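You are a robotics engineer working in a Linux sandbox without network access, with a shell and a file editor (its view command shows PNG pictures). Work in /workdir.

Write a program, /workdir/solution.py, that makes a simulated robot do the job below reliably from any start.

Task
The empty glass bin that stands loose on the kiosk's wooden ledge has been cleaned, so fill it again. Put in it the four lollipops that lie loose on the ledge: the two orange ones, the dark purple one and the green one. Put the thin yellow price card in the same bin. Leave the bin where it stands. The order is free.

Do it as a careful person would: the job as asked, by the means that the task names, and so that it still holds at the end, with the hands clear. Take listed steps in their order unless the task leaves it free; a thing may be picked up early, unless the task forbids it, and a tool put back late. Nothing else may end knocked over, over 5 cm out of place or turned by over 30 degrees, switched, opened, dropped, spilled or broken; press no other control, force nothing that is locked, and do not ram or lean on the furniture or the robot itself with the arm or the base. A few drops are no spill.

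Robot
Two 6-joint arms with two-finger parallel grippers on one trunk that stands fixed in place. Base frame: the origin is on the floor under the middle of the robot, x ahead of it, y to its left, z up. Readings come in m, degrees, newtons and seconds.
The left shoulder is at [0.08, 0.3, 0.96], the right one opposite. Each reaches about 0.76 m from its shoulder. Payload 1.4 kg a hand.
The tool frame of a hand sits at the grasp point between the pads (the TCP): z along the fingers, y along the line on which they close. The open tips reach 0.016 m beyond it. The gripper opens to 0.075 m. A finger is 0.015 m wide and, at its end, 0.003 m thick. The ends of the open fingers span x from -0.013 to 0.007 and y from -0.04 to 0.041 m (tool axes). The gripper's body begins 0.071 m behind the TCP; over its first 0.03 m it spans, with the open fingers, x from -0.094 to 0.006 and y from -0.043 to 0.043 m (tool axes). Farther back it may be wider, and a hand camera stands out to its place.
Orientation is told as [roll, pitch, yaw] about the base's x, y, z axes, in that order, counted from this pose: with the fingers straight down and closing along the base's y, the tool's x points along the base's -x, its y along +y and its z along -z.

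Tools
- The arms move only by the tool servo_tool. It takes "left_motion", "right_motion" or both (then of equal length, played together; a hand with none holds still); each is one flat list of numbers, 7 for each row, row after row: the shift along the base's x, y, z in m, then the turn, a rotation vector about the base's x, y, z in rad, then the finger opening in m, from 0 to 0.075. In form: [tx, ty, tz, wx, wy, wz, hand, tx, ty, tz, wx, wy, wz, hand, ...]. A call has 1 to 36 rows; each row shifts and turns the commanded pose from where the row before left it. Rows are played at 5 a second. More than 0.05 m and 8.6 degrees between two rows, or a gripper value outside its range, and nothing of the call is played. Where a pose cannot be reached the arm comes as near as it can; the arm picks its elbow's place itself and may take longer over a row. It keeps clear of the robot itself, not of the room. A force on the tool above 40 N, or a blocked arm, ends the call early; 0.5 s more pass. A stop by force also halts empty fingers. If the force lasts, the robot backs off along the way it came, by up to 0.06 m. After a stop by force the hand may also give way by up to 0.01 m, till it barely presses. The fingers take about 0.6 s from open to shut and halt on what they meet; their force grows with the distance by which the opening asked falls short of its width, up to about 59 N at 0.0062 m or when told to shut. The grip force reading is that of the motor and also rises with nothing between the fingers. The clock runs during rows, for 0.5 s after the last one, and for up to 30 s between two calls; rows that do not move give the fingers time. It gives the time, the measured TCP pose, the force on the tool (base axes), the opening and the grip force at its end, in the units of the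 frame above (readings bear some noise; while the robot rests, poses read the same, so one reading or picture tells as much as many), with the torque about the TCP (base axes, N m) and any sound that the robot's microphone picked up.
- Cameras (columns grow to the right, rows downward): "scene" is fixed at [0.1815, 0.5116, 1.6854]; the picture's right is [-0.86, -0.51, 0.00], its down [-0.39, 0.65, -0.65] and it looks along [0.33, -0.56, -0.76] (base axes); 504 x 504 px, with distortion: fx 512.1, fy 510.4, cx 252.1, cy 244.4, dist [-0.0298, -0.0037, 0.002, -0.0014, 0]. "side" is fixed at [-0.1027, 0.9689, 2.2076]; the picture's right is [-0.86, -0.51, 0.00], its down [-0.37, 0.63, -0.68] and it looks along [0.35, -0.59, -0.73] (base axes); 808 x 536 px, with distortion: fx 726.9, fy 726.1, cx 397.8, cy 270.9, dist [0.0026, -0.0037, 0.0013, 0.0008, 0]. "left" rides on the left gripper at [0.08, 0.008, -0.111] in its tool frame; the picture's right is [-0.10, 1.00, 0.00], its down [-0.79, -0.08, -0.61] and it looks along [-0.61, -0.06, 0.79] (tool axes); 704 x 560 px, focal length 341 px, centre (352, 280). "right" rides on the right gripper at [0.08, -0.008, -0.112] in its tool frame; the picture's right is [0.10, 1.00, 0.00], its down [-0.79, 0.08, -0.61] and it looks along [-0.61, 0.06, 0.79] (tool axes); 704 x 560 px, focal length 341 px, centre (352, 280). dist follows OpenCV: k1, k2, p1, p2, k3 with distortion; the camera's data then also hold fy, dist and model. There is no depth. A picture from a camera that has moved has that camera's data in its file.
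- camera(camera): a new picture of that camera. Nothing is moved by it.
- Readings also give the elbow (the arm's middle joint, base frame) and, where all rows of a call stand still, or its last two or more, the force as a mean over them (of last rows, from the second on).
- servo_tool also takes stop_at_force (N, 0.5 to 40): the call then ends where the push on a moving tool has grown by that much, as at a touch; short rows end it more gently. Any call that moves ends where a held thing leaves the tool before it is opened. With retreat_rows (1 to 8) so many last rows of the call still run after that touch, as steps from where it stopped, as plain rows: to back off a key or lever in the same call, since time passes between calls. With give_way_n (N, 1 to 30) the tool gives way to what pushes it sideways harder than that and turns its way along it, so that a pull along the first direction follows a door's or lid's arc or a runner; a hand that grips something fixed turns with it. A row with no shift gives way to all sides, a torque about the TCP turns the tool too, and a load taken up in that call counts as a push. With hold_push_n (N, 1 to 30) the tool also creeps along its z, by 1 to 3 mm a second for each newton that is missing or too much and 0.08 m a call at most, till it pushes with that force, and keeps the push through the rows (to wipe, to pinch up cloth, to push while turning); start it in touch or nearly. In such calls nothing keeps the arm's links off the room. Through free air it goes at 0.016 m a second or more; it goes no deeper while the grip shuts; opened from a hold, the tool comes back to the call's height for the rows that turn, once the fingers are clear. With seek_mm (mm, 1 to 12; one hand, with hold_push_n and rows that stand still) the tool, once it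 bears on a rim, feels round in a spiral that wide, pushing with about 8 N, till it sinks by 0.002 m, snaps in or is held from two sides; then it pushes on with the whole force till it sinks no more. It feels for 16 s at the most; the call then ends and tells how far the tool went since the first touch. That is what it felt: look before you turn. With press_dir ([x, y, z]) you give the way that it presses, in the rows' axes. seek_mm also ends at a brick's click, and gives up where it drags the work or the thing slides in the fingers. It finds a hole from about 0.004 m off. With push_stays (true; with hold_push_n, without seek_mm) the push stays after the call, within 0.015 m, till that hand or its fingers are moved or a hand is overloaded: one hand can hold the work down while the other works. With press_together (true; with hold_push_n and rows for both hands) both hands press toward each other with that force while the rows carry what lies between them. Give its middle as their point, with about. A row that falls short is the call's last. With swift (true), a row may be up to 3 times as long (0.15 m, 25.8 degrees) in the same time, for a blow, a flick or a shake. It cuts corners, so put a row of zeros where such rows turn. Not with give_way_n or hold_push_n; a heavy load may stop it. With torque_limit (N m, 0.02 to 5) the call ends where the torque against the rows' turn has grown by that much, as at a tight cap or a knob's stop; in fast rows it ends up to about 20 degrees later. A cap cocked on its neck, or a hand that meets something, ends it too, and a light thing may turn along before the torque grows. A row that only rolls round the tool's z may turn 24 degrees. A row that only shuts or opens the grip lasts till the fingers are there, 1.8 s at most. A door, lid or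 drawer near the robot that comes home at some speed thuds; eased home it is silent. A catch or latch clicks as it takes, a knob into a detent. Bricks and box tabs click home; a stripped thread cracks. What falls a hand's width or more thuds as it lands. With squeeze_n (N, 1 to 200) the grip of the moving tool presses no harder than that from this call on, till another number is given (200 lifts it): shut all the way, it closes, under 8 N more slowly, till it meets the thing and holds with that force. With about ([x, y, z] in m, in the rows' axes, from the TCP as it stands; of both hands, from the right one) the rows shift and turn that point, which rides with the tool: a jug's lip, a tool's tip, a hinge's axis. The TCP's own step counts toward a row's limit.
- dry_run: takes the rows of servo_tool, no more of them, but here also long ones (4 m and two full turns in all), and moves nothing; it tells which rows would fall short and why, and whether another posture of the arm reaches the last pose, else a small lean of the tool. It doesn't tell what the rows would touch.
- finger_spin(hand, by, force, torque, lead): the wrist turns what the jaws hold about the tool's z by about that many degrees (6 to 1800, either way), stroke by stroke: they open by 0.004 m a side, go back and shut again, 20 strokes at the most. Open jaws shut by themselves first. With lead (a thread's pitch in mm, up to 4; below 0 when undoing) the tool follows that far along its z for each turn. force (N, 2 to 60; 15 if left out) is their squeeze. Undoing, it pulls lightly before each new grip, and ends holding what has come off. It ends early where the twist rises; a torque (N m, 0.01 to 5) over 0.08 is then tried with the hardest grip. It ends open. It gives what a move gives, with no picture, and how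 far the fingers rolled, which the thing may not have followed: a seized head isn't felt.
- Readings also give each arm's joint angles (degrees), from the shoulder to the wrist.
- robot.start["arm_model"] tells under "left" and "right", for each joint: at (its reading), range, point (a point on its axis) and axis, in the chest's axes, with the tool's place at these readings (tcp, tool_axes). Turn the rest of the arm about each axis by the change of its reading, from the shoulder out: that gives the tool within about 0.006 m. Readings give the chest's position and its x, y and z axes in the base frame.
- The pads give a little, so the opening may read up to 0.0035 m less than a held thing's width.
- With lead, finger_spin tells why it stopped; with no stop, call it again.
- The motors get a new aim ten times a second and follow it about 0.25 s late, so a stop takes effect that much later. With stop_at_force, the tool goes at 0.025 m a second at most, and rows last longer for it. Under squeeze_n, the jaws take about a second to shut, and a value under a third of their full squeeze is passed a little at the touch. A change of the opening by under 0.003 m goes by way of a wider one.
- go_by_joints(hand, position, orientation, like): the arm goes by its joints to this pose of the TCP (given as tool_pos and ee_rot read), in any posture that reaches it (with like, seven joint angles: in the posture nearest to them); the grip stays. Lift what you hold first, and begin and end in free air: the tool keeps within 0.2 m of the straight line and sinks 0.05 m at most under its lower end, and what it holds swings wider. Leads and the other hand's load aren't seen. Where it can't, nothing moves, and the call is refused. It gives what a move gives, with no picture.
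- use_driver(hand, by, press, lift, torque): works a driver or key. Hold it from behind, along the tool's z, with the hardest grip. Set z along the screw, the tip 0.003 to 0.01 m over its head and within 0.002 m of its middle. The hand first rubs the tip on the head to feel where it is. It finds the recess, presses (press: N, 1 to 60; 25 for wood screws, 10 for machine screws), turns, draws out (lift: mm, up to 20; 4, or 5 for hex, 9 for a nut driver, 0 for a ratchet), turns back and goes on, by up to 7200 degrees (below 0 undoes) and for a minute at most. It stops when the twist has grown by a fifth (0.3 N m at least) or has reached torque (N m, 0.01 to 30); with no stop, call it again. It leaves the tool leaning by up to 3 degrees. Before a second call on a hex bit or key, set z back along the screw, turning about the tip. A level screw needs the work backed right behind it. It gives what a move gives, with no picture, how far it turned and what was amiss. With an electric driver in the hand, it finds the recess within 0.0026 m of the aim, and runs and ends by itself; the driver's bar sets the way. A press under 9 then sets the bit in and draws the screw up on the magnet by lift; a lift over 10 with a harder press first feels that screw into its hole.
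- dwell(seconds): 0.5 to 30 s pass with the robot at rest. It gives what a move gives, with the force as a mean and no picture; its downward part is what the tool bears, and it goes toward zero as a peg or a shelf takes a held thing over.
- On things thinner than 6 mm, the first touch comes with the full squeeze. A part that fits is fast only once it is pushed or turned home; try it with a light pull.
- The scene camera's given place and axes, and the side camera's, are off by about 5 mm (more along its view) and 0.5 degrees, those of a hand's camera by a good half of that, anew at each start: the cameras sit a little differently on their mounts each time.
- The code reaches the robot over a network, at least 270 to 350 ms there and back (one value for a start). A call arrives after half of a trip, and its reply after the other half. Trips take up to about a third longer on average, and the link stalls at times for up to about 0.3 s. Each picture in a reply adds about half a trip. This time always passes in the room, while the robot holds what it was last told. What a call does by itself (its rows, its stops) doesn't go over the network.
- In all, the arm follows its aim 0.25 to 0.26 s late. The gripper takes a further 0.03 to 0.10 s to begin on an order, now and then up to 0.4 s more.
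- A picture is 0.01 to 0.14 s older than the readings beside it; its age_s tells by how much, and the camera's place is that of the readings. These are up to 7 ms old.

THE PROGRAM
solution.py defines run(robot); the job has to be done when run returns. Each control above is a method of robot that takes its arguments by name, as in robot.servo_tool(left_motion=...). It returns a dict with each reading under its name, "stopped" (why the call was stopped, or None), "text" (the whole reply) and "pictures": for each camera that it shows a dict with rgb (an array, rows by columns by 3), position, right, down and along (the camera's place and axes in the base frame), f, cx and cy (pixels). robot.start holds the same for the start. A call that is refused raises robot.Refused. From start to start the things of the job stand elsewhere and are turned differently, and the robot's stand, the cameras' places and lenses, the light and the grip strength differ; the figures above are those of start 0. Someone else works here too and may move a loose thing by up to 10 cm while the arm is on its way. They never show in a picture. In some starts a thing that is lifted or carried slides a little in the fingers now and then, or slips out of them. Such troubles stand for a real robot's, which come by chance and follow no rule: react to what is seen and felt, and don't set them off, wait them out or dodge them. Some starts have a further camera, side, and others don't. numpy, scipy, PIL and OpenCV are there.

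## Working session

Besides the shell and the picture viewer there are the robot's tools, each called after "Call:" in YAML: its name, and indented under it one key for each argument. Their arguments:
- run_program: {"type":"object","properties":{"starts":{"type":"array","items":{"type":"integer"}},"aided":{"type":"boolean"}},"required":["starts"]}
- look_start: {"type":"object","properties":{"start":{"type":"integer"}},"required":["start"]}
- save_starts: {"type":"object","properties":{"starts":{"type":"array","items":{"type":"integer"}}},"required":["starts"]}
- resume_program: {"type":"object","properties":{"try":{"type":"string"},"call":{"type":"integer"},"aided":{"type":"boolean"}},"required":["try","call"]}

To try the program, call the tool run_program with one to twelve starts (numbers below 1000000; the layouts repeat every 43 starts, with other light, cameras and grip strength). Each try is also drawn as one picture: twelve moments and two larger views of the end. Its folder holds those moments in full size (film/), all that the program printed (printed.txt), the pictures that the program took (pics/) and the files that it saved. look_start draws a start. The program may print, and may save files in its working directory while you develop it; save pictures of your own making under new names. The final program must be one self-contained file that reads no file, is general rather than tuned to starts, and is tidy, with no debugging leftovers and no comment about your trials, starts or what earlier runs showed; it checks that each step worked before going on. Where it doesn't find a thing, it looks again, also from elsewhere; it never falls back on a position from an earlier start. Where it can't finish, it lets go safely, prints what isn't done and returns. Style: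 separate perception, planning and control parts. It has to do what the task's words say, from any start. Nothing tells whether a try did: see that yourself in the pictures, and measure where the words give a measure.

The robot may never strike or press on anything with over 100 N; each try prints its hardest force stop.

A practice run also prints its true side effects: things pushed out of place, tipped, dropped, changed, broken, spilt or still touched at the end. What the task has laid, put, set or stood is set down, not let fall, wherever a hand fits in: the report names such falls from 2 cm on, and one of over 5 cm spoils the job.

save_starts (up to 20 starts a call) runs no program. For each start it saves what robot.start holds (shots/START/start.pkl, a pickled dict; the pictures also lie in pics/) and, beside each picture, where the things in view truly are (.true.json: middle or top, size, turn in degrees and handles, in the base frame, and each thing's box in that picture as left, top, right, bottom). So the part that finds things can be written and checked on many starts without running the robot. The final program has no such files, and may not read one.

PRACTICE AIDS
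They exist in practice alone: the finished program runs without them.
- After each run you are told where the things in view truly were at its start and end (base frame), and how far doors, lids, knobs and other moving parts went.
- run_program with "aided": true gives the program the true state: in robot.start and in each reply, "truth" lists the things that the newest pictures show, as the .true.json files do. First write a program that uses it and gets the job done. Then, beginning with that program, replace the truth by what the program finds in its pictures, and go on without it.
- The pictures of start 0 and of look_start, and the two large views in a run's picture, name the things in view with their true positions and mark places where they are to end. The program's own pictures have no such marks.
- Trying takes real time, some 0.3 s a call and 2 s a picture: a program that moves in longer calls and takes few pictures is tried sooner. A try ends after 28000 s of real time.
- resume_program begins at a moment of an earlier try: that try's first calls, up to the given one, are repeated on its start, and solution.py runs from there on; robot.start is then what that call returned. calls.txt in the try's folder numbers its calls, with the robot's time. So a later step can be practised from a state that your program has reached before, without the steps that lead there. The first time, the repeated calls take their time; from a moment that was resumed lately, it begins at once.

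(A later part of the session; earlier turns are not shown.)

```bash
cd /workdir; cat src/f_job.py src/e_control.py
```

```text
# ======================================================================================
# The job
# ======================================================================================

LOLLIPOPS = 4
ROUNDS = 7
# Poses as (x, y, z, azimuth, tilt, roll) for the left hand; the right one mirrors them.
PARKED = (0.30, 0.38, 1.04, 15, 8, 0)
SURVEY = [(0.41, 0.22, 1.085, -10, 20, 0), (0.48, 0.17, 1.10, 0, 33, 0), (0.50, 0.13, 1.09, -10, 33, 65),
          (0.44, 0.04, 1.09, -30, 33, 0), (0.52, 0.07, 1.10, -25, 38, -70), (0.52, 0.12, 1.09, -35, 52, 10),
          (0.38, 0.15, 1.07, 5, 60, 0), (0.35, 0.19, 1.05, -5, 85, -85)]
# What each hand looks at in a scan, counted from the ledge's right end, and how scans differ.
SCAN = {"left": (0.50, 0.41, 0.32), "right": (0.05, 0.14, 0.23)}
OTHER_VIEWS = [(0.0, 0.0, 0.0), (0.03, 0.03, 0.0), (-0.03, -0.025, 0.0)]
ROLLED = ((50.0, 90.0), (-90.0, -50.0))
HOVER = 2
BALL_SQUEEZE = 30.0
BALL_WIDTHS = (0.023, 0.038)
FULL_SQUEEZE = 200.0


def mirrored(hand, x, y, z, azimuth, tilt, roll):
    side = SIDE[hand.name]
    return make_pose(attitude(side * azimuth, tilt, side * roll), [x, side * y, z])


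def around(thing, reach):
    return thing.position[:2] + [[-reach], [reach]]


def feasible(*approaches):
    """The first of the approaches, if all of them can be made."""
    if any(approach.cost > HOPELESS for approach in approaches):
        raise Trouble("there is no room for the hand")
    return approaches[0]


class Job:
    """Looks at the ledge, fetches what lies on it, and looks again till nothing is left."""

    def __init__(self, robot):
        self.hands = [Hand(robot, name) for name in HANDS]
        self.space, self.working = None, None
        self.loose, self.card = [], None
        self.filled, self.lollipops_in, self.card_in = [], 0, False

    # ---- Getting about ----

    def planner(self, hand):
        return Planner(hand.arm, self.space)

    def travel(self, hand, goal, opening=WIDE_OPEN):
        """Takes a hand through free air, with the other one out of the way; a load keeps its grip."""
        if self.working is not hand:
            self.park()
            self.working = hand
        hand.withdraw()
        if not hand.holding:
            hand.asked_opening = float(opening)
        for _ in range(2):
            if hand.move(self.planner(hand).route(hand.pose, goal, max(hand.opening, hand.asked_opening), hand.load)):
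                return
        raise Trouble("the hand fell short of where it was sent")

    def park(self):
        if self.working:
            self.travel(self.working, mirrored(self.working, *PARKED))
            self.working = None

    def approach(self, hand, approach):
        self.travel(hand, feasible(approach).clear, approach.opening)
        hand.enter(approach.way)

    # ---- Looking ----

    def look_down(self, hand, target, rolls):
        self.travel(hand, self.planner(hand).viewpoint(target, rolls, hand.load))
        return hand.look()

    def look_twice(self, hand, target):
        return [self.look_down(hand, target, rolls) for rolls in ROLLED]

    def survey(self):
        """Calibrates the arms and measures the ledge, with views from elsewhere if the first don't do."""
        arms, views = {hand.name: hand.arm for hand in self.hands}, []
        for hand in self.hands:
            hand.move(mirrored(hand, *PARKED))
        for again in range(3):
            for hand in self.hands:
                for pose in SURVEY:
                    hand.move(shifted(mirrored(hand, *pose), again * np.array([-0.015, 0.0, 0.005])))
                    views.append(hand.look())
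                hand.move(mirrored(hand, *PARKED))
            agreement = Calibration(arms, views).solve()
            bins = find(BIN, views, BIN_AREA, free_height=True)
            if agreement > 0.35 and bins:
                ledge = measure_ledge(arms, views, bins[0])
                self.space = Space(ledge, refine(BIN, views, np.array([*bins[0].place[:2], LEDGE_TOP, bins[0].place[3]])))
                return
        raise Trouble("the bin wasn't found")

    def scan(self, shift):
        """Looks over the whole ledge."""
        ledge, views = self.space.ledge, []
        for hand in self.hands:
            for rolls, order in zip(ROLLED, (1, -1)):
                for along in SCAN[hand.name][::order]:
                    target = np.array([ledge.front + LEDGE_DEPTH / 2, ledge.right_end + along, LEDGE_TOP])
                    views.append(self.look_down(hand, target + shift, rolls))
        if not self.locate_bin(views):
            raise Trouble("the bin isn't in view")
        self.note_contents(views)
        found = self.space.outside(find(LOLLIPOP, views, ledge.area, tries=16))
        self.loose = [thing for rank, thing in enumerate(found)
                      if thing.certainty > 0.55 or rank < LOLLIPOPS - self.lollipops_in]
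        self.card = next(iter(self.space.outside(find(CARD, views, ledge.area))), None)

    def locate_bin(self, views):
        """Notes where the views show the bin; tells whether they do."""
        found = find(BIN, views, self.space.ledge.area)
        if found:
            self.space.bin = found[0]
        return bool(found)

    def note_contents(self, views):
        def in_bin(shapes, reach, tries):
            area, floor = around(self.space.bin, reach), LEDGE_TOP + BIN_FLOOR
            return self.space.inside(distinct(
                thing for shape in shapes for thing in find(shape, views, area, floor, True, tries)))

        self.filled = in_bin(PILED_LOLLIPOPS, 0.08, 8)[:LOLLIPOPS]
        self.lollipops_in = max(self.lollipops_in, sum(thing.certainty > 0.6 for thing in self.filled))
        self.card_in |= bool(in_bin([CARD_IN_BIN], 0.05, 4))

    def look_at_bin(self, hand):
        """Makes sure where the bin stands, and gives the views."""
        target = np.maximum(self.space.bin.position, [self.space.ledge.front + LEDGE_DEPTH / 2, -np.inf, 0.0])
        views = self.look_twice(hand, target)
        if not self.locate_bin(views):
            raise Trouble("the bin isn't where it was")
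        return views

    def look_for(self, hand, thing, within):
        """The thing as a close look shows it now, if it is no farther than that from where it was."""
        area = np.clip(around(thing, 0.11), *self.space.ledge.area)
        found = self.space.outside(find(thing.shape, self.look_twice(hand, thing.position), area, tries=8))
        found.sort(key=lambda other: np.linalg.norm(other.position - thing.position))
        if not found or np.linalg.norm(found[0].position - thing.position) > within:
            raise Trouble(f"a {thing.shape.name} isn't where it was")
        return found[0]

    def still_there(self, hand, thing, least_certainty):
        """Tells whether a picture from where the hand is shows a thing at its noted place."""
        seen = refine(thing.shape, [hand.look()], thing.place)
        moved = np.linalg.norm((seen.place - thing.place) * [1.0, 1.0, 1.0, 0.06])
        return moved < 0.010 and seen.certainty > least_certainty

    # ---- Fetching ----

    def deliver(self, hand, take, plan_put):
        """Lays what the hand holds in the bin, or, failing that, back where it was taken.

        Tells whether the place where it was let go is within the bin, as a new look shows that.
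        """
        way_back = Approach(hand.way_out, take.opening)
        for _ in range(3):
            try:
                put = feasible(plan_put())
                self.travel(hand, put.clear)
                if not self.still_there(hand, self.space.bin, 0.3):
                    self.look_at_bin(hand)
                    put = feasible(plan_put())
                    self.travel(hand, put.clear)
                hand.enter(put.way)
                if put.fall + (hand.pose - put.pose)[2, 3] > GREATEST_FALL:
                    raise Trouble("the hand didn't get low enough in the bin")
            except Trouble as trouble:
                if not hand.holding:
                    raise
                print(f"Trying again: {trouble}.")
            else:
                laid = place_points(hand.pose, hand.load.mean(0, keepdims=True))
                hand.release(put.opening)
                self.note_contents(self.look_at_bin(hand))
                return self.space.inside_walls(laid)[0] > 0
        self.attempt(self.approach, hand, way_back)
        hand.release(take.opening)
        hand.way_out = take.way
        raise Trouble("the way into the bin is blocked")

    def fetch_lollipop(self, thing):
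        others = [other for other in self.loose if other is not thing]

        def plan(hand):
            return self.planner(hand).lollipop_to_bin(thing, others, self.filled)

        hand = min(self.hands, key=lambda hand: sum(step.cost for step in plan(hand)))
        for _ in range(2):
            thing = self.look_for(hand, thing, 0.03)
            take = feasible(*plan(hand))
            self.approach(hand, Approach(take.way[HOVER:], take.opening))
            if self.still_there(hand, thing, 0.3):
                break
        hand.enter(take.way[:HOVER + 1])
        width = hand.grip(BALL_SQUEEZE)
        if not BALL_WIDTHS[0] < width < BALL_WIDTHS[1]:
            hand.release(take.opening)
            raise Trouble("the fingers missed a lollipop's head")
        held = np.linalg.inv(hand.pose) @ thing.frame
        held[1, 3] = 0.0
        hand.load, hand.load_width = place_points(held, LOLLIPOP_POINTS), width
        self.loose, before = others, self.lollipops_in
        if not self.deliver(hand, take, lambda: self.planner(hand).lollipop_into_bin(held, self.filled)):
            raise Trouble("a lollipop was let go beside the bin")
        self.lollipops_in = max(self.lollipops_in, before + 1)

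    def slide_card(self, hand):
        """Draws the card toward the ledge's edge under the shut fingertips."""
        down, up = self.planner(hand).card_to_edge(self.card)
        self.approach(hand, Approach(shifted(down.way, 0.007 * UP), 0.0, down.cost))
        view = hand.look()
        seen = refine(CARD, [view], self.card.place, free_height=True)
        if np.linalg.norm(seen.position - self.card.position) > 0.015 or CARD.score([view], seen.frame) < 0.25:
            raise Trouble("the card isn't under the fingertips")
        try:
            hand.drag(up.pose)
        finally:
            moved = (hand.pose - down.pose)[:3, 3] * [1.0, 1.0, 0.0]
            hand.way_out = shifted(down.way, moved)
            self.card.place[:3] += moved

    def fetch_card(self):
        hand = min(self.hands, key=lambda hand: self.planner(hand).card_to_edge(self.card)[0].cost)
        self.card = self.look_for(hand, self.card, 0.1)
        for _ in range(4):
            if self.card.position[0] < self.space.ledge.front + CARD_BALANCE + 0.006:
                break
            self.slide_card(hand)
            self.card = self.look_for(hand, self.card, 0.1)
        take = feasible(*self.planner(hand).card_to_bin(self.card, self.filled))
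        self.approach(hand, take)
        hand.grip(FULL_SQUEEZE)
        held = np.linalg.inv(take.pose) @ self.card.frame
        hand.load, hand.load_width = place_points(held, CARD_POINTS), 0.0
        hand.way_out = shifted(take.pose, np.outer([0.0, 0.02, 0.05], UP))
        hand.move(hand.way_out[1:], stride=0.012)
        if refine(CARD, [hand.look()], self.card.place).certainty > CARD.least_certainty:
            hand.load = NOTHING
            raise Trouble("the fingers missed the card")
        self.card, self.card_in = None, False
        roll = 90.0 * np.sign(take.pose[2, 1])
        self.deliver(hand, take, lambda: self.planner(hand).card_into_bin(held, self.filled, roll))
        if not self.card_in:
            raise Trouble("the card that was laid in the bin isn't seen there")

    # ---- The whole ----

    def attempt(self, step, *arguments):
        """Does a step and tells whether it worked."""
        try:
            step(*arguments)
        except Trouble as trouble:
            print(f"Setback: {trouble}.")
            return False
        return True

    @property
    def undone(self):
        missing = max(LOLLIPOPS - self.lollipops_in, len(self.loose))
        return ([f"{missing} of the lollipops"] if missing else []) + (["the price card"] if self.card or not self.card_in else [])

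    def work(self):
        for round_ in range(ROUNDS):
            if not self.attempt(self.scan, np.array(OTHER_VIEWS[round_ % len(OTHER_VIEWS)])):
                continue
            if not self.undone or round_ == ROUNDS - 1 or (round_ > 2 and not self.loose and not self.card):
                return
            for thing in sorted(self.loose, key=lambda thing: thing.position[0]):
                self.attempt(self.fetch_lollipop, thing)
            if self.card and (self.lollipops_in >= LOLLIPOPS or round_ > 1):
                self.attempt(self.fetch_card)


def main(robot):
    job = Job(robot)
    if job.attempt(job.survey):
        job.work()
        any(job.attempt(job.park) for _ in range(3))
    print(f"Not seen in the bin: {' and '.join(job.undone)}." if job.undone else "The lollipops and the card are in the bin.")


# ======================================================================================
# Control
# ======================================================================================

class Trouble(Exception):
    """A step didn't work out."""


def joint_path(arm, corners, stride):
    """Joint angles along straight pieces between the corners, at most `stride` of tool travel apart.

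    The first and last steps are shorter, so that the arm doesn't swing.
    """
    fine = np.vstack([corners[:1]] + [np.linspace(a, b, 21)[1:] for a, b in zip(corners, corners[1:])])
    poses = arm.pose(fine)
    shift = np.linalg.norm(np.diff(poses[:, :3, 3], axis=0), axis=1)
    spin = Rotation.from_matrix(poses[1:, :3, :3] @ np.swapaxes(poses[:-1, :3, :3], 1, 2)).magnitude()
    progress = np.concatenate([[0.0], np.cumsum(np.maximum(shift / stride, spin / min(0.12, 6 * stride)) + 1e-9)])
    rising = np.arange(1, np.ceil(progress[-1]) + 3)
    speeds = np.minimum(np.minimum(rising, rising[::-1]), 3)
    marks = np.concatenate([[0.0], np.cumsum(speeds)]) * progress[-1] / speeds.sum()
    return np.stack([np.interp(marks, progress, column) for column in fine.T], 1)


class Hand:
    """Moves one hand to true poses, works its fingers and takes its pictures."""

    FRICTION = np.radians([0.19, 0.55, 0.38, 0.27, 0.28, 0.28])
    LONGEST_ROW = np.array([0.048, np.radians(8.4)])
    PRESSING = {"hold_push_n": 3.0, "press_dir": [0.0, 0.0, -1.0]}

    def __init__(self, robot, name):
        self.robot, self.name, self.reply = robot, name, robot.start
        self.arm = Arm(robot.start, name)
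        self.asked_opening = WIDE_OPEN
        self.lag = np.zeros(6)
        self.load, self.load_width = NOTHING, 0.0
        self.way_out = None

    @property
    def pose(self):
        return self.arm.true_pose(self.arm.read(self.reply))

    @property
    def opening(self):
        return self.reply[f"{self.name}_opening"]

    @property
    def holding(self):
        return self.load.size > 0

    def look(self):
        """Takes a picture, once the arm has come to rest."""
        for _ in range(4):
            before = self.pose
            self.play(np.zeros((2, 6)))
            if self.distance(before) < 0.002:
                break
        return View(self.robot.camera(camera=self.name)["pictures"][self.name], self.arm, self.opening)

    def play(self, steps, **options):
        """Sends steps (n, 6) of the commanded pose to the arm."""
        steps = np.asarray(steps)
        parts = 1 + (np.linalg.norm(np.reshape(steps, (-1, 2, 3)), axis=2) / self.LONGEST_ROW).max(1).astype(int)
        rows = np.column_stack([steps / parts[:, None], np.full(len(steps), self.asked_opening)]).repeat(parts, 0)
        for first in range(0, len(rows), 36):
            motion = {f"{self.name}_motion": rows[first:first + 36].ravel().tolist()}
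            try:
                self.reply = self.robot.servo_tool(**motion, **options)
            except self.robot.Refused as refusal:
                raise Trouble(f"a move was refused ({refusal})") from refusal
            stopped = self.reply["stopped"] or ""
            if self.holding and (self.opening < self.load_width / 2 or "left the tool" in stopped):
                self.load = NOTHING
                raise Trouble("what the hand held has slipped out")
            if stopped:
                raise Trouble(f"a move was stopped ({stopped})")

    def move(self, poses, stride=0.025):
        """Goes through true poses, straight in the joints, and tells whether it got near the last one.

        The command runs ahead by the joints' friction.
        """
        poses = np.reshape(poses, (-1, 4, 4))
        path = joint_path(self.arm, np.vstack([self.arm.read(self.reply), self.arm.joints_for(poses)]), stride)
        leads = [self.lag]
        for change in np.diff(path, axis=0):
            leads.append(np.clip(leads[-1] + 6 * change, -self.FRICTION, self.FRICTION))
        aims, self.lag = self.arm.pose(path + leads), np.zeros(6)
        self.play([step_between(a, b) for a, b in zip(aims, aims[1:])])
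        behind = path[-1] - self.arm.read(self.reply)
        self.lag = np.clip(leads[-1] + 0.5 * behind, -2 * self.FRICTION, 2 * self.FRICTION)
        return self.distance(poses[-1]) < 0.03

    def distance(self, pose):
        return np.linalg.norm(pose[..., :3, 3] - self.pose[:3, 3], axis=-1)

    def settle(self, pose, within, tries):
        """Takes out what is left of the way to a pose; stops pushing where something is in the way."""
        pushed, gap = np.zeros(6), np.inf
        for _ in range(tries):
            if self.distance(pose) <= within:
                return
            self.move(pose, stride=0.006)
            pushed += step_between(self.pose, pose)
            if self.distance(pose) > max(0.005, 0.8 * gap):
                self.play([-pushed])
                return
            gap = self.distance(pose)

    def enter(self, way):
        """Follows a way from its end in free air to its first pose."""
        self.way_out = way if self.way_out is None else np.concatenate([way, self.way_out[1:]])
        self.settle(way[-1], within=0.004, tries=1)
        if not self.move(way[-2:0:-1], stride=0.012):
            raise Trouble("something is in the hand's way")
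        self.settle(way[0], within=0.0018, tries=4)

    def withdraw(self):
        """Gets back into free air, if the hand isn't there."""
        if self.way_out is not None:
            passed = min(self.distance(self.way_out).argmin() + 1, len(self.way_out) - 1)
            self.move(self.way_out[passed:], stride=0.012)
            self.way_out = None

    def grip(self, squeeze):
        """Shuts the fingers and gives the width of what is between them."""
        self.asked_opening = 0.0
        self.play(np.zeros((6, 6)), squeeze_n=squeeze)
        return self.opening

    def release(self, opening):
        self.load, self.asked_opening = NOTHING, float(max(opening, self.opening + 0.007))
        self.play(np.zeros((5, 6)))

    def drag(self, goal):
        """Presses lightly on what is under the fingertips and draws it toward the robot, to below a pose.

        The wrist gives way under the pull, so each stroke also turns it back.
        """
        aim = self.pose
        try:
            self.play(np.zeros((8, 6)), **self.PRESSING)
            for _ in range(30):
                step = step_between(self.pose, goal) * [1, 1, 0, 1, 1, 1]
                if step[0] > -0.002 or np.linalg.norm((aim - self.pose)[:2, 3]) > 0.05:
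                    break
                step[:3] *= min(1.0, 0.012 / np.linalg.norm(step[:3]))
                aim = nudged(aim, step)
                self.play(np.tile(step / 7, (7, 1)), **self.PRESSING)
        finally:
            self.ease_off(step_between(aim, self.pose) * [1, 1, 0, 1, 1, 1])

    def ease_off(self, slack):
        """Ends a press: takes the pull off together with the push, so that nothing springs, and rises."""
        low, rise = self.pose[2, 3], np.array([0.0, 0.0, 0.004, 0.0, 0.0, 0.0])
        self.play(np.tile(slack / 6 + rise, (6, 1)))
        for _ in range(6):
            if self.pose[2, 3] < low + 0.012:
                self.play(np.tile(rise, (4, 1)))
        self.lag = np.zeros(6)
```

```bash
cd /workdir; cat src/a_geometry.py src/b_views.py
```

```text
"""Fill the loose glass bin on the kiosk's ledge with four lollipops and the price card.

Parts: geometry and kinematics, perception, planning, control, and the job itself.
Lengths are in m and poses are 4 x 4 matrices. Angles are in rad, except where a
hand's attitude is given as (azimuth, tilt, roll) in degrees.
"""
import itertools
from dataclasses import dataclass
from functools import cached_property

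import cv2
import numpy as np
from scipy.ndimage import maximum_filter
from scipy.spatial.transform import Rotation

HANDS = ("left", "right")
SIDE = {"left": 1.0, "right": -1.0}
WIDE_OPEN = 0.075


# ======================================================================================
# Geometry and kinematics
# ======================================================================================

UP = np.array([0.0, 0.0, 1.0])
FINGERS_DOWN = np.diag([-1.0, 1.0, -1.0])


def turn(axis, angle):
    """Rotation matrices about the axis 0, 1 or 2, for an array of angles."""
    angle = np.asarray(angle, float)
    i, j = (axis + 1) % 3, (axis + 2) % 3
    matrix = np.zeros(angle.shape + (3, 3))
    matrix[..., axis, axis] = 1.0
    matrix[..., i, i] = matrix[..., j, j] = np.cos(angle)
    matrix[..., j, i] = np.sin(angle)
    matrix[..., i, j] = -np.sin(angle)
    return matrix


def make_pose(rotation, position):
    rotation, position = np.asarray(rotation, float), np.asarray(position, float)
    pose = np.zeros(np.broadcast_shapes(rotation.shape[:-2], position.shape[:-1]) + (4, 4))
    pose[..., :3, :3], pose[..., :3, 3], pose[..., 3, 3] = rotation, position, 1.0
    return pose


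def attitude(azimuth, tilt, roll=0.0):
    """Fingers leaning `tilt` from straight down toward `azimuth`, rolled about themselves."""
    return (turn(2, np.radians(azimuth)) @ turn(1, -np.radians(tilt))
            @ FINGERS_DOWN @ turn(2, np.radians(roll)))


def place_points(pose, points):
    """Points (..., n, 3) given in a pose's frame, in the frame that the pose is given in."""
    pose = pose.astype(points.dtype)
    placed = pose[..., :3, :3] @ np.swapaxes(points, -1, -2)
    placed += pose[..., :3, 3:]
    return np.swapaxes(placed, -1, -2)


def in_frame(frame, points):
    """The reverse of `place_points`."""
    return place_points(np.linalg.inv(frame), points)


def shifted(pose, shift):
    return make_pose(pose[..., :3, :3], pose[..., :3, 3] + shift)


def nudged(pose, step):
    """The pose shifted by step[:3] and turned about its own origin by step[3:]."""
    return make_pose(Rotation.from_rotvec(step[3:]).as_matrix() @ pose[:3, :3], pose[:3, 3] + step[:3])


def step_between(start, end):
    """The step with which `nudged` takes one pose to the other."""
    spin = Rotation.from_matrix(end[:3, :3] @ start[:3, :3].T).as_rotvec()
    return np.concatenate([end[:3, 3] - start[:3, 3], spin])


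def unit(vectors):
    return vectors / np.maximum(np.linalg.norm(vectors, axis=-1, keepdims=True), 1e-12)


def heading(angle):
    angle = np.asarray(angle, float)
    return np.stack([np.cos(angle), np.sin(angle), np.zeros_like(angle)], -1)


def grid(*axes):
    """Every combination of the axes' values, one in each row."""
    return np.stack(np.meshgrid(*axes, indexing="ij"), -1).reshape(-1, len(axes))


def slope(function, at, step=1e-5):
    """The Jacobian of a function, by differences."""
    base = function(at)
    return np.stack([(function(at + step * axis) - base) / step for axis in np.eye(len(at))], -1)


def tool_reading(reply, hand):
    spin = Rotation.from_euler("xyz", reply[f"{hand}_ee_rot"], degrees=True).as_matrix()
    return make_pose(spin @ FINGERS_DOWN, reply[f"{hand}_tool_pos"])


def camera_reading(picture):
    axes = np.stack([picture["right"], picture["down"], picture["along"]], 1)
    return make_pose(Rotation.from_matrix(axes).as_matrix(), picture["position"])


class Arm:
    """One arm's kinematics, and how its true poses differ from the ones it reads.

    The joints are base yaw, shoulder, elbow bend, wrist pitch, wrist yaw and roll.
    `errors` holds six joint offsets, a shift and turn of the arm's base, and a shift
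    and turn of the camera on the hand. `levelling` squares the true poses with the ledge.
    """

    ERROR_SPREAD = np.concatenate([np.radians([1.0, 1.0, 1.0, 3.5, 3.5, 3.5]), [0.012] * 3,
                                   np.radians([0.5] * 3), [0.003] * 3, np.radians([0.3] * 3)])
    MOVING = [0, 1, 3, 4, 5, 6]
    LEAST_BEND = np.radians(12.0)

    def __init__(self, start, hand):
        model = start["arm_model"][hand]
        points = np.array(model["point"])[self.MOVING]
        tcp, tool_axes = np.array(model["tcp"]), np.array(model["tool_axes"])
        roll_axis = tool_axes[2]
        wrist = points[5] + roll_axis * (roll_axis @ (points[4] - points[5]))
        self.hand = hand
        self.base = np.array([*points[0, :2], points[1, 2]]) + start["chest position"]
        self.shoulder_out = np.linalg.norm(points[1, :2] - points[0, :2])
        self.links = np.linalg.norm(np.diff([points[1], points[2], points[3], wrist], axis=0), axis=1)
        self.tcp_from_wrist = tool_axes @ (tcp - wrist)
        self.errors, self.levelling = np.zeros(18), np.eye(4)
        self.mount = np.linalg.inv(tool_reading(start, hand)) @ camera_reading(start["pictures"][hand])

        upper, fore = unit(points[2] - points[1]), unit(points[3] - points[2])
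        self.elbow_zero = np.radians(model["at"][3]) - np.arccos(upper @ fore)
        given = make_pose(tool_axes.T, tcp + start["chest position"])
        axes = slope(lambda joints: step_between(given, self.pose(joints))[3:], self.joints(given)).T
        self.senses = np.sign((axes * np.array(model["axis"])[self.MOVING]).sum(1))
        self.zeros = self.joints(given) - self.senses * np.radians(model["at"])[self.MOVING]
        self.limits = np.sort((self.zeros + self.senses * np.radians(model["range"])[self.MOVING].T).T)
        self.limits[0] = np.radians([-90.0, 90.0])
        self.limits[2, 0] = self.LEAST_BEND

    def read(self, reply):
        return self.zeros + self.senses * np.radians(reply[f"{self.hand}_joint angles"])[self.MOVING]

    def skeleton(self, joints):
        """The elbow, the wrist's pitch joint and the wrist's middle, for joints (..., 6)."""
        lean = np.cumsum(joints[..., 1:4], -1) + [0.0, 0.0, self.elbow_zero]
        out = self.shoulder_out + np.cumsum(self.links * np.sin(lean), -1)
        rise = np.cumsum(self.links * np.cos(lean), -1)
        return self.base + out[..., None] * heading(joints[..., :1]) + rise[..., None] * UP

    def pose(self, joints):
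        pitch = joints[..., 1:4].sum(-1) + self.elbow_zero
        rotation = (turn(2, joints[..., 0]) @ turn(1, pitch)
                    @ turn(0, joints[..., 4]) @ turn(2, joints[..., 5]))
        return make_pose(rotation, self.skeleton(joints)[..., 2, :] + rotation @ self.tcp_from_wrist)

    def joints(self, pose):
        """Joint angles for poses (..., 4, 4); a pose too far away gets a straight elbow."""
        wrist = pose[..., :3, 3] - pose[..., :3, :3] @ self.tcp_from_wrist - self.base
        yaw = np.arctan2(wrist[..., 1], wrist[..., 0])
        local = turn(2, -yaw) @ pose[..., :3, :3]
        pitch = np.arctan2(local[..., 0, 2], local[..., 2, 2]) % (2 * np.pi)
        upper, fore, last = self.links
        out = np.hypot(wrist[..., 0], wrist[..., 1]) - self.shoulder_out - last * np.sin(pitch)
        rise = wrist[..., 2] - last * np.cos(pitch)
        bend = np.arccos(np.clip((out ** 2 + rise ** 2 - upper ** 2 - fore ** 2) / (2 * upper * fore), -1, 1))
        shoulder = np.arctan2(out, rise) - np.arctan2(fore * np.sin(bend), upper + fore * np.cos(bend))
        return np.stack([yaw, shoulder, bend, pitch - shoulder - bend - self.elbow_zero,
                         -np.arcsin(np.clip(local[..., 1, 2], -1, 1)),
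                         np.arctan2(local[..., 1, 0], local[..., 1, 1])], -1)

    def base_error(self, errors):
        rotation = Rotation.from_rotvec(errors[9:12]).as_matrix()
        return self.levelling @ make_pose(rotation, self.base + errors[6:9] - rotation @ self.base)

    def true_pose(self, joints, errors=None):
        """Where the tool truly is when the arm reads these joint angles."""
        errors = self.errors if errors is None else errors
        return self.base_error(errors) @ self.pose(joints + errors[:6])

    def true_mount(self, errors=None):
        return nudged(self.mount, (self.errors if errors is None else errors)[12:])

    def joints_for(self, pose):
        """The joint readings at which the tool truly has these poses."""
        return self.joints(np.linalg.inv(self.base_error(self.errors)) @ pose) - self.errors[:6]

    def slack(self, pose):
        """How far the joint nearest to its end stays from it, for true poses; below 0 out of reach."""
        joints = self.joints_for(pose)
        missing = np.linalg.norm((self.true_pose(joints) - pose)[..., :3, 3], axis=-1)
        return np.minimum(joints - self.limits[:, 0], self.limits[:, 1] - joints).min(-1) - 10 * missing


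# ======================================================================================
# Perception: pictures and self-calibration
# ======================================================================================

# Corners of one finger in the tool frame, with y counted outward from its pad.
FINGER = np.array([[0.006, 0.0, 0.016], [-0.005, 0.0, 0.016], [0.006, 0.003, 0.016], [-0.005, 0.003, 0.016],
                   [0.007, 0.0, -0.070], [0.007, 0.029, -0.062], [0.007, 0.029, -0.070],
                   [-0.090, 0.0, -0.062], [-0.090, 0.029, -0.062], [-0.090, 0.029, -0.070]])
FINGERTIP = np.array([0.0046, 0.0022, 0.016])
PALM = grid([-0.094, 0.008], [-0.05, 0.05], [-0.100, -0.061])


def finger_points(points, opening, side):
    """Points of one finger in the tool frame, for the finger on that side of y."""
    return (points + [0.0, opening / 2, 0.0]) * [1.0, side, 1.0]


class View:
    """A picture from a hand's camera, with the best estimate of where it was taken."""

    def __init__(self, picture, arm, opening):
        self.arm, self.opening = arm, opening
        self.rgb = np.ascontiguousarray(picture["rgb"])
        self.focal = float(picture["f"])
        self.centre = np.array([picture["cx"], picture["cy"]]) - 0.5
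        self.joints = arm.joints(camera_reading(picture) @ np.linalg.inv(arm.mount))
        self.wobble = np.zeros(6)
        self.locate()

    def predicted(self, errors):
        return self.arm.true_pose(self.joints, errors) @ self.arm.true_mount(errors)

    def locate(self):
        self.pose = nudged(self.predicted(self.arm.errors), self.wobble)
        self.tool = self.pose @ np.linalg.inv(self.arm.true_mount())
        self.clear = np.ones(self.rgb.shape[:2], np.uint8)
        for part in (finger_points(FINGER, self.opening, 1), finger_points(FINGER, self.opening, -1), PALM):
            corners = self.project(place_points(self.tool, part))[0]
            cv2.fillConvexPoly(self.clear, cv2.convexHull(corners.astype(np.int32)), 0)
        self.clear = cv2.erode(self.clear, np.ones((5, 5), np.uint8))

    @property
    def position(self):
        return self.pose[:3, 3]

    @cached_property
    def cues(self):
        return colour_cues(self.rgb)

    def project(self, points, pose=None):
        """Pixels and depths of points (..., 3)."""
        pose = self.pose if pose is None else pose
        local = (points - pose[:3, 3]) @ pose[:3, :3]
        depth = np.maximum(local[..., 2], 1e-3)
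        return self.centre + self.focal * local[..., :2] / depth[..., None], depth

    def rays(self, pixels):
        flat = (pixels - self.centre) / self.focal
        return unit(np.concatenate([flat, np.ones_like(flat[..., :1])], -1)) @ self.pose[:3, :3].T

    def sees(self, pixels):
        """1 where the pixel is in the picture and not behind the hand's own fingers."""
        return sample(self.clear, pixels, cv2.INTER_NEAREST).astype(np.float32)


def sample(image, pixels, how=cv2.INTER_LINEAR):
    """An image's values at pixels (..., 2); 0 outside it."""
    flat = np.clip(pixels.reshape(-1, 2), -1e4, 1e4).astype(np.float32)
    width = 4096
    padded = np.concatenate([flat, np.zeros((width - len(flat) % width, 2), np.float32)])
    values = cv2.remap(image, padded.reshape(-1, width, 2), None, how)
    return values.reshape((-1,) + image.shape[2:])[:len(flat)].reshape(pixels.shape[:-1] + image.shape[2:])


def landmarks(view):
    """Pixels and descriptors of the distinctive spots in a view."""
    grey = cv2.cvtColor(view.rgb, cv2.COLOR_RGB2GRAY)
    spots, codes = cv2.SIFT_create(1500, contrastThreshold=0.02).detectAndCompute(
        grey, cv2.erode(view.clear, np.ones((13, 13), np.uint8)))
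    return np.array([spot.pt for spot in spots]) - 0.25, np.sqrt(codes / (codes.sum(1, keepdims=True) + 1e-9))


def match_landmarks(codes_a, codes_b):
    """Indices of the spots that are clearly each other's best match."""
    distance = np.sqrt(np.maximum(2 - 2 * codes_a @ codes_b.T, 0))
    rows, best = np.arange(len(codes_a)), distance.argmin(1)
    mutual = distance.argmin(0)[best] == rows
    nearest = distance[rows, best]
    distance[rows, best] = np.inf
    good = mutual & (nearest < 0.75 * distance.min(1))
    return rows[good], best[good]


def find_fingertips(views):
    """The open fingertips (tool frame) with their pixels: they alone stay the same in all views."""
    stack = np.log(np.array([cv2.GaussianBlur(view.rgb, (0, 0), 0.7) for view in views], np.float32) + 12)
    light = stack.mean(-1, keepdims=True)
    change = np.sqrt((stack - light).var(0).sum(-1)) + 0.3 * light[..., 0].std(0)
    found = []
    for side in (1, -1):
        tip = finger_points(FINGERTIP, WIDE_OPEN, side)
        column, row = views[0].project(tip, views[0].arm.mount)[0].astype(int) - [28, 24]
        patch = change[row:row + 58, column:column + 56]
        still = (patch < (np.percentile(patch, 8) + np.median(patch)) / 2).astype(np.uint8)
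        labels = cv2.connectedComponents(cv2.morphologyEx(still, cv2.MORPH_OPEN, np.ones((3, 3))))[1]
        if labels[-1].any():
            rows, columns = np.nonzero(labels == np.bincount(labels[-1][labels[-1] > 0]).argmax())
            found.append((tip, np.array([column + columns[rows < rows.min() + 3].mean(), row + rows.min() - 0.5])))
    return found


class Calibration:
    """Finds both arms' errors from spots that are seen in several views."""

    WOBBLE = np.array([0.0008] * 3 + [np.radians(0.15)] * 3)

    def __init__(self, arms, views):
        self.arms, self.views = list(arms.values()), views
        self.fingertips = [find_fingertips([view for view in views if view.arm is arm]) for arm in self.arms]
        spots = [landmarks(view) for view in views]
        self.pairs = []
        for i, j in itertools.combinations(range(len(views)), 2):
            a, b = match_landmarks(spots[i][1], spots[j][1])
            if len(a) >= 10:
                self.pairs.append((i, j, spots[i][0][a], spots[j][0][b]))

    def solve(self):
        """Fits the errors; gives the share of matched spots that then agree."""
        for tolerance in np.repeat([0.05, 0.025, 0.012, 0.006, 0.003, 0.002], 3):
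            misses = self.improve(tolerance)
        return float(np.mean(np.abs(misses) < 0.004))

    def improve(self, tolerance):
        """One Gauss-Newton step on the arms' errors and each view's own small wobble."""
        count = len(self.views)
        hessian, gradient, misses = self.ray_equations(tolerance)
        to_poses = np.zeros((6 * count, 36 + 6 * count))
        to_poses[:, 36:] = np.eye(6 * count)
        for i, view in enumerate(self.views):
            first, now = 18 * self.arms.index(view.arm), view.predicted(view.arm.errors)
            to_poses[6 * i:6 * i + 6, first:first + 18] = slope(
                lambda errors: step_between(now, view.predicted(errors)), view.arm.errors)
        state = np.concatenate([arm.errors for arm in self.arms] + [view.wobble for view in self.views])
        stiffness = np.concatenate([Arm.ERROR_SPREAD] * 2 + [self.WOBBLE] * count) ** -2.0
        hessian = to_poses.T @ hessian @ to_poses + np.diag(stiffness)
        gradient = to_poses.T @ gradient + stiffness * state
        for k, arm in enumerate(self.arms):
            own = slice(18 * k, 18 * k + 18)
            for tip, pixel in self.fingertips[k]:
                def off(errors):
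                    return self.views[0].project(tip, arm.true_mount(errors))[0] - pixel
                miss, jacobian = off(arm.errors), slope(off, arm.errors)
                weight = 1 / (1 + miss @ miss / (1500 * tolerance) ** 2)
                hessian[own, own] += weight * jacobian.T @ jacobian
                gradient[own] += weight * jacobian.T @ miss
        state = state - np.linalg.solve(hessian, gradient)
        for k, arm in enumerate(self.arms):
            arm.errors = state[18 * k:18 * k + 18]
        for view, wobble in zip(self.views, state[36:].reshape(-1, 6)):
            view.wobble = wobble
            view.locate()
        return misses

    def ray_equations(self, tolerance):
        """Normal equations, in the views' poses, for the rays to one spot to meet."""
        size = 6 * len(self.views)
        hessian, gradient, misses = np.zeros((size, size)), np.zeros(size), []
        for i, j, pixels_a, pixels_b in self.pairs:
            a, b = self.views[i].rays(pixels_a), self.views[j].rays(pixels_b)
            baseline = self.views[j].position - self.views[i].position
            along = unit(baseline)
            normal, turn_a, turn_b = np.cross(a, b), np.cross(b, along), np.cross(along, a)
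            scale = np.sqrt((turn_a ** 2 + turn_b ** 2).sum(1) + 1e-4)
            miss = normal @ along / scale
            by_shift = (normal - np.outer(normal @ along, along)) / np.linalg.norm(baseline)
            jacobian = np.hstack([-by_shift, np.cross(a, turn_a), by_shift, np.cross(b, turn_b)]) / scale[:, None]
            weight = (1 + (miss / tolerance) ** 2) ** -2 / (2 * tolerance) ** 2
            both = np.r_[6 * i:6 * i + 6, 6 * j:6 * j + 6]
            hessian[np.ix_(both, both)] += jacobian.T @ (jacobian * weight[:, None])
            gradient[both] += jacobian.T @ (miss * weight)
            misses.append(miss)
        return hessian, gradient, np.concatenate(misses)
```

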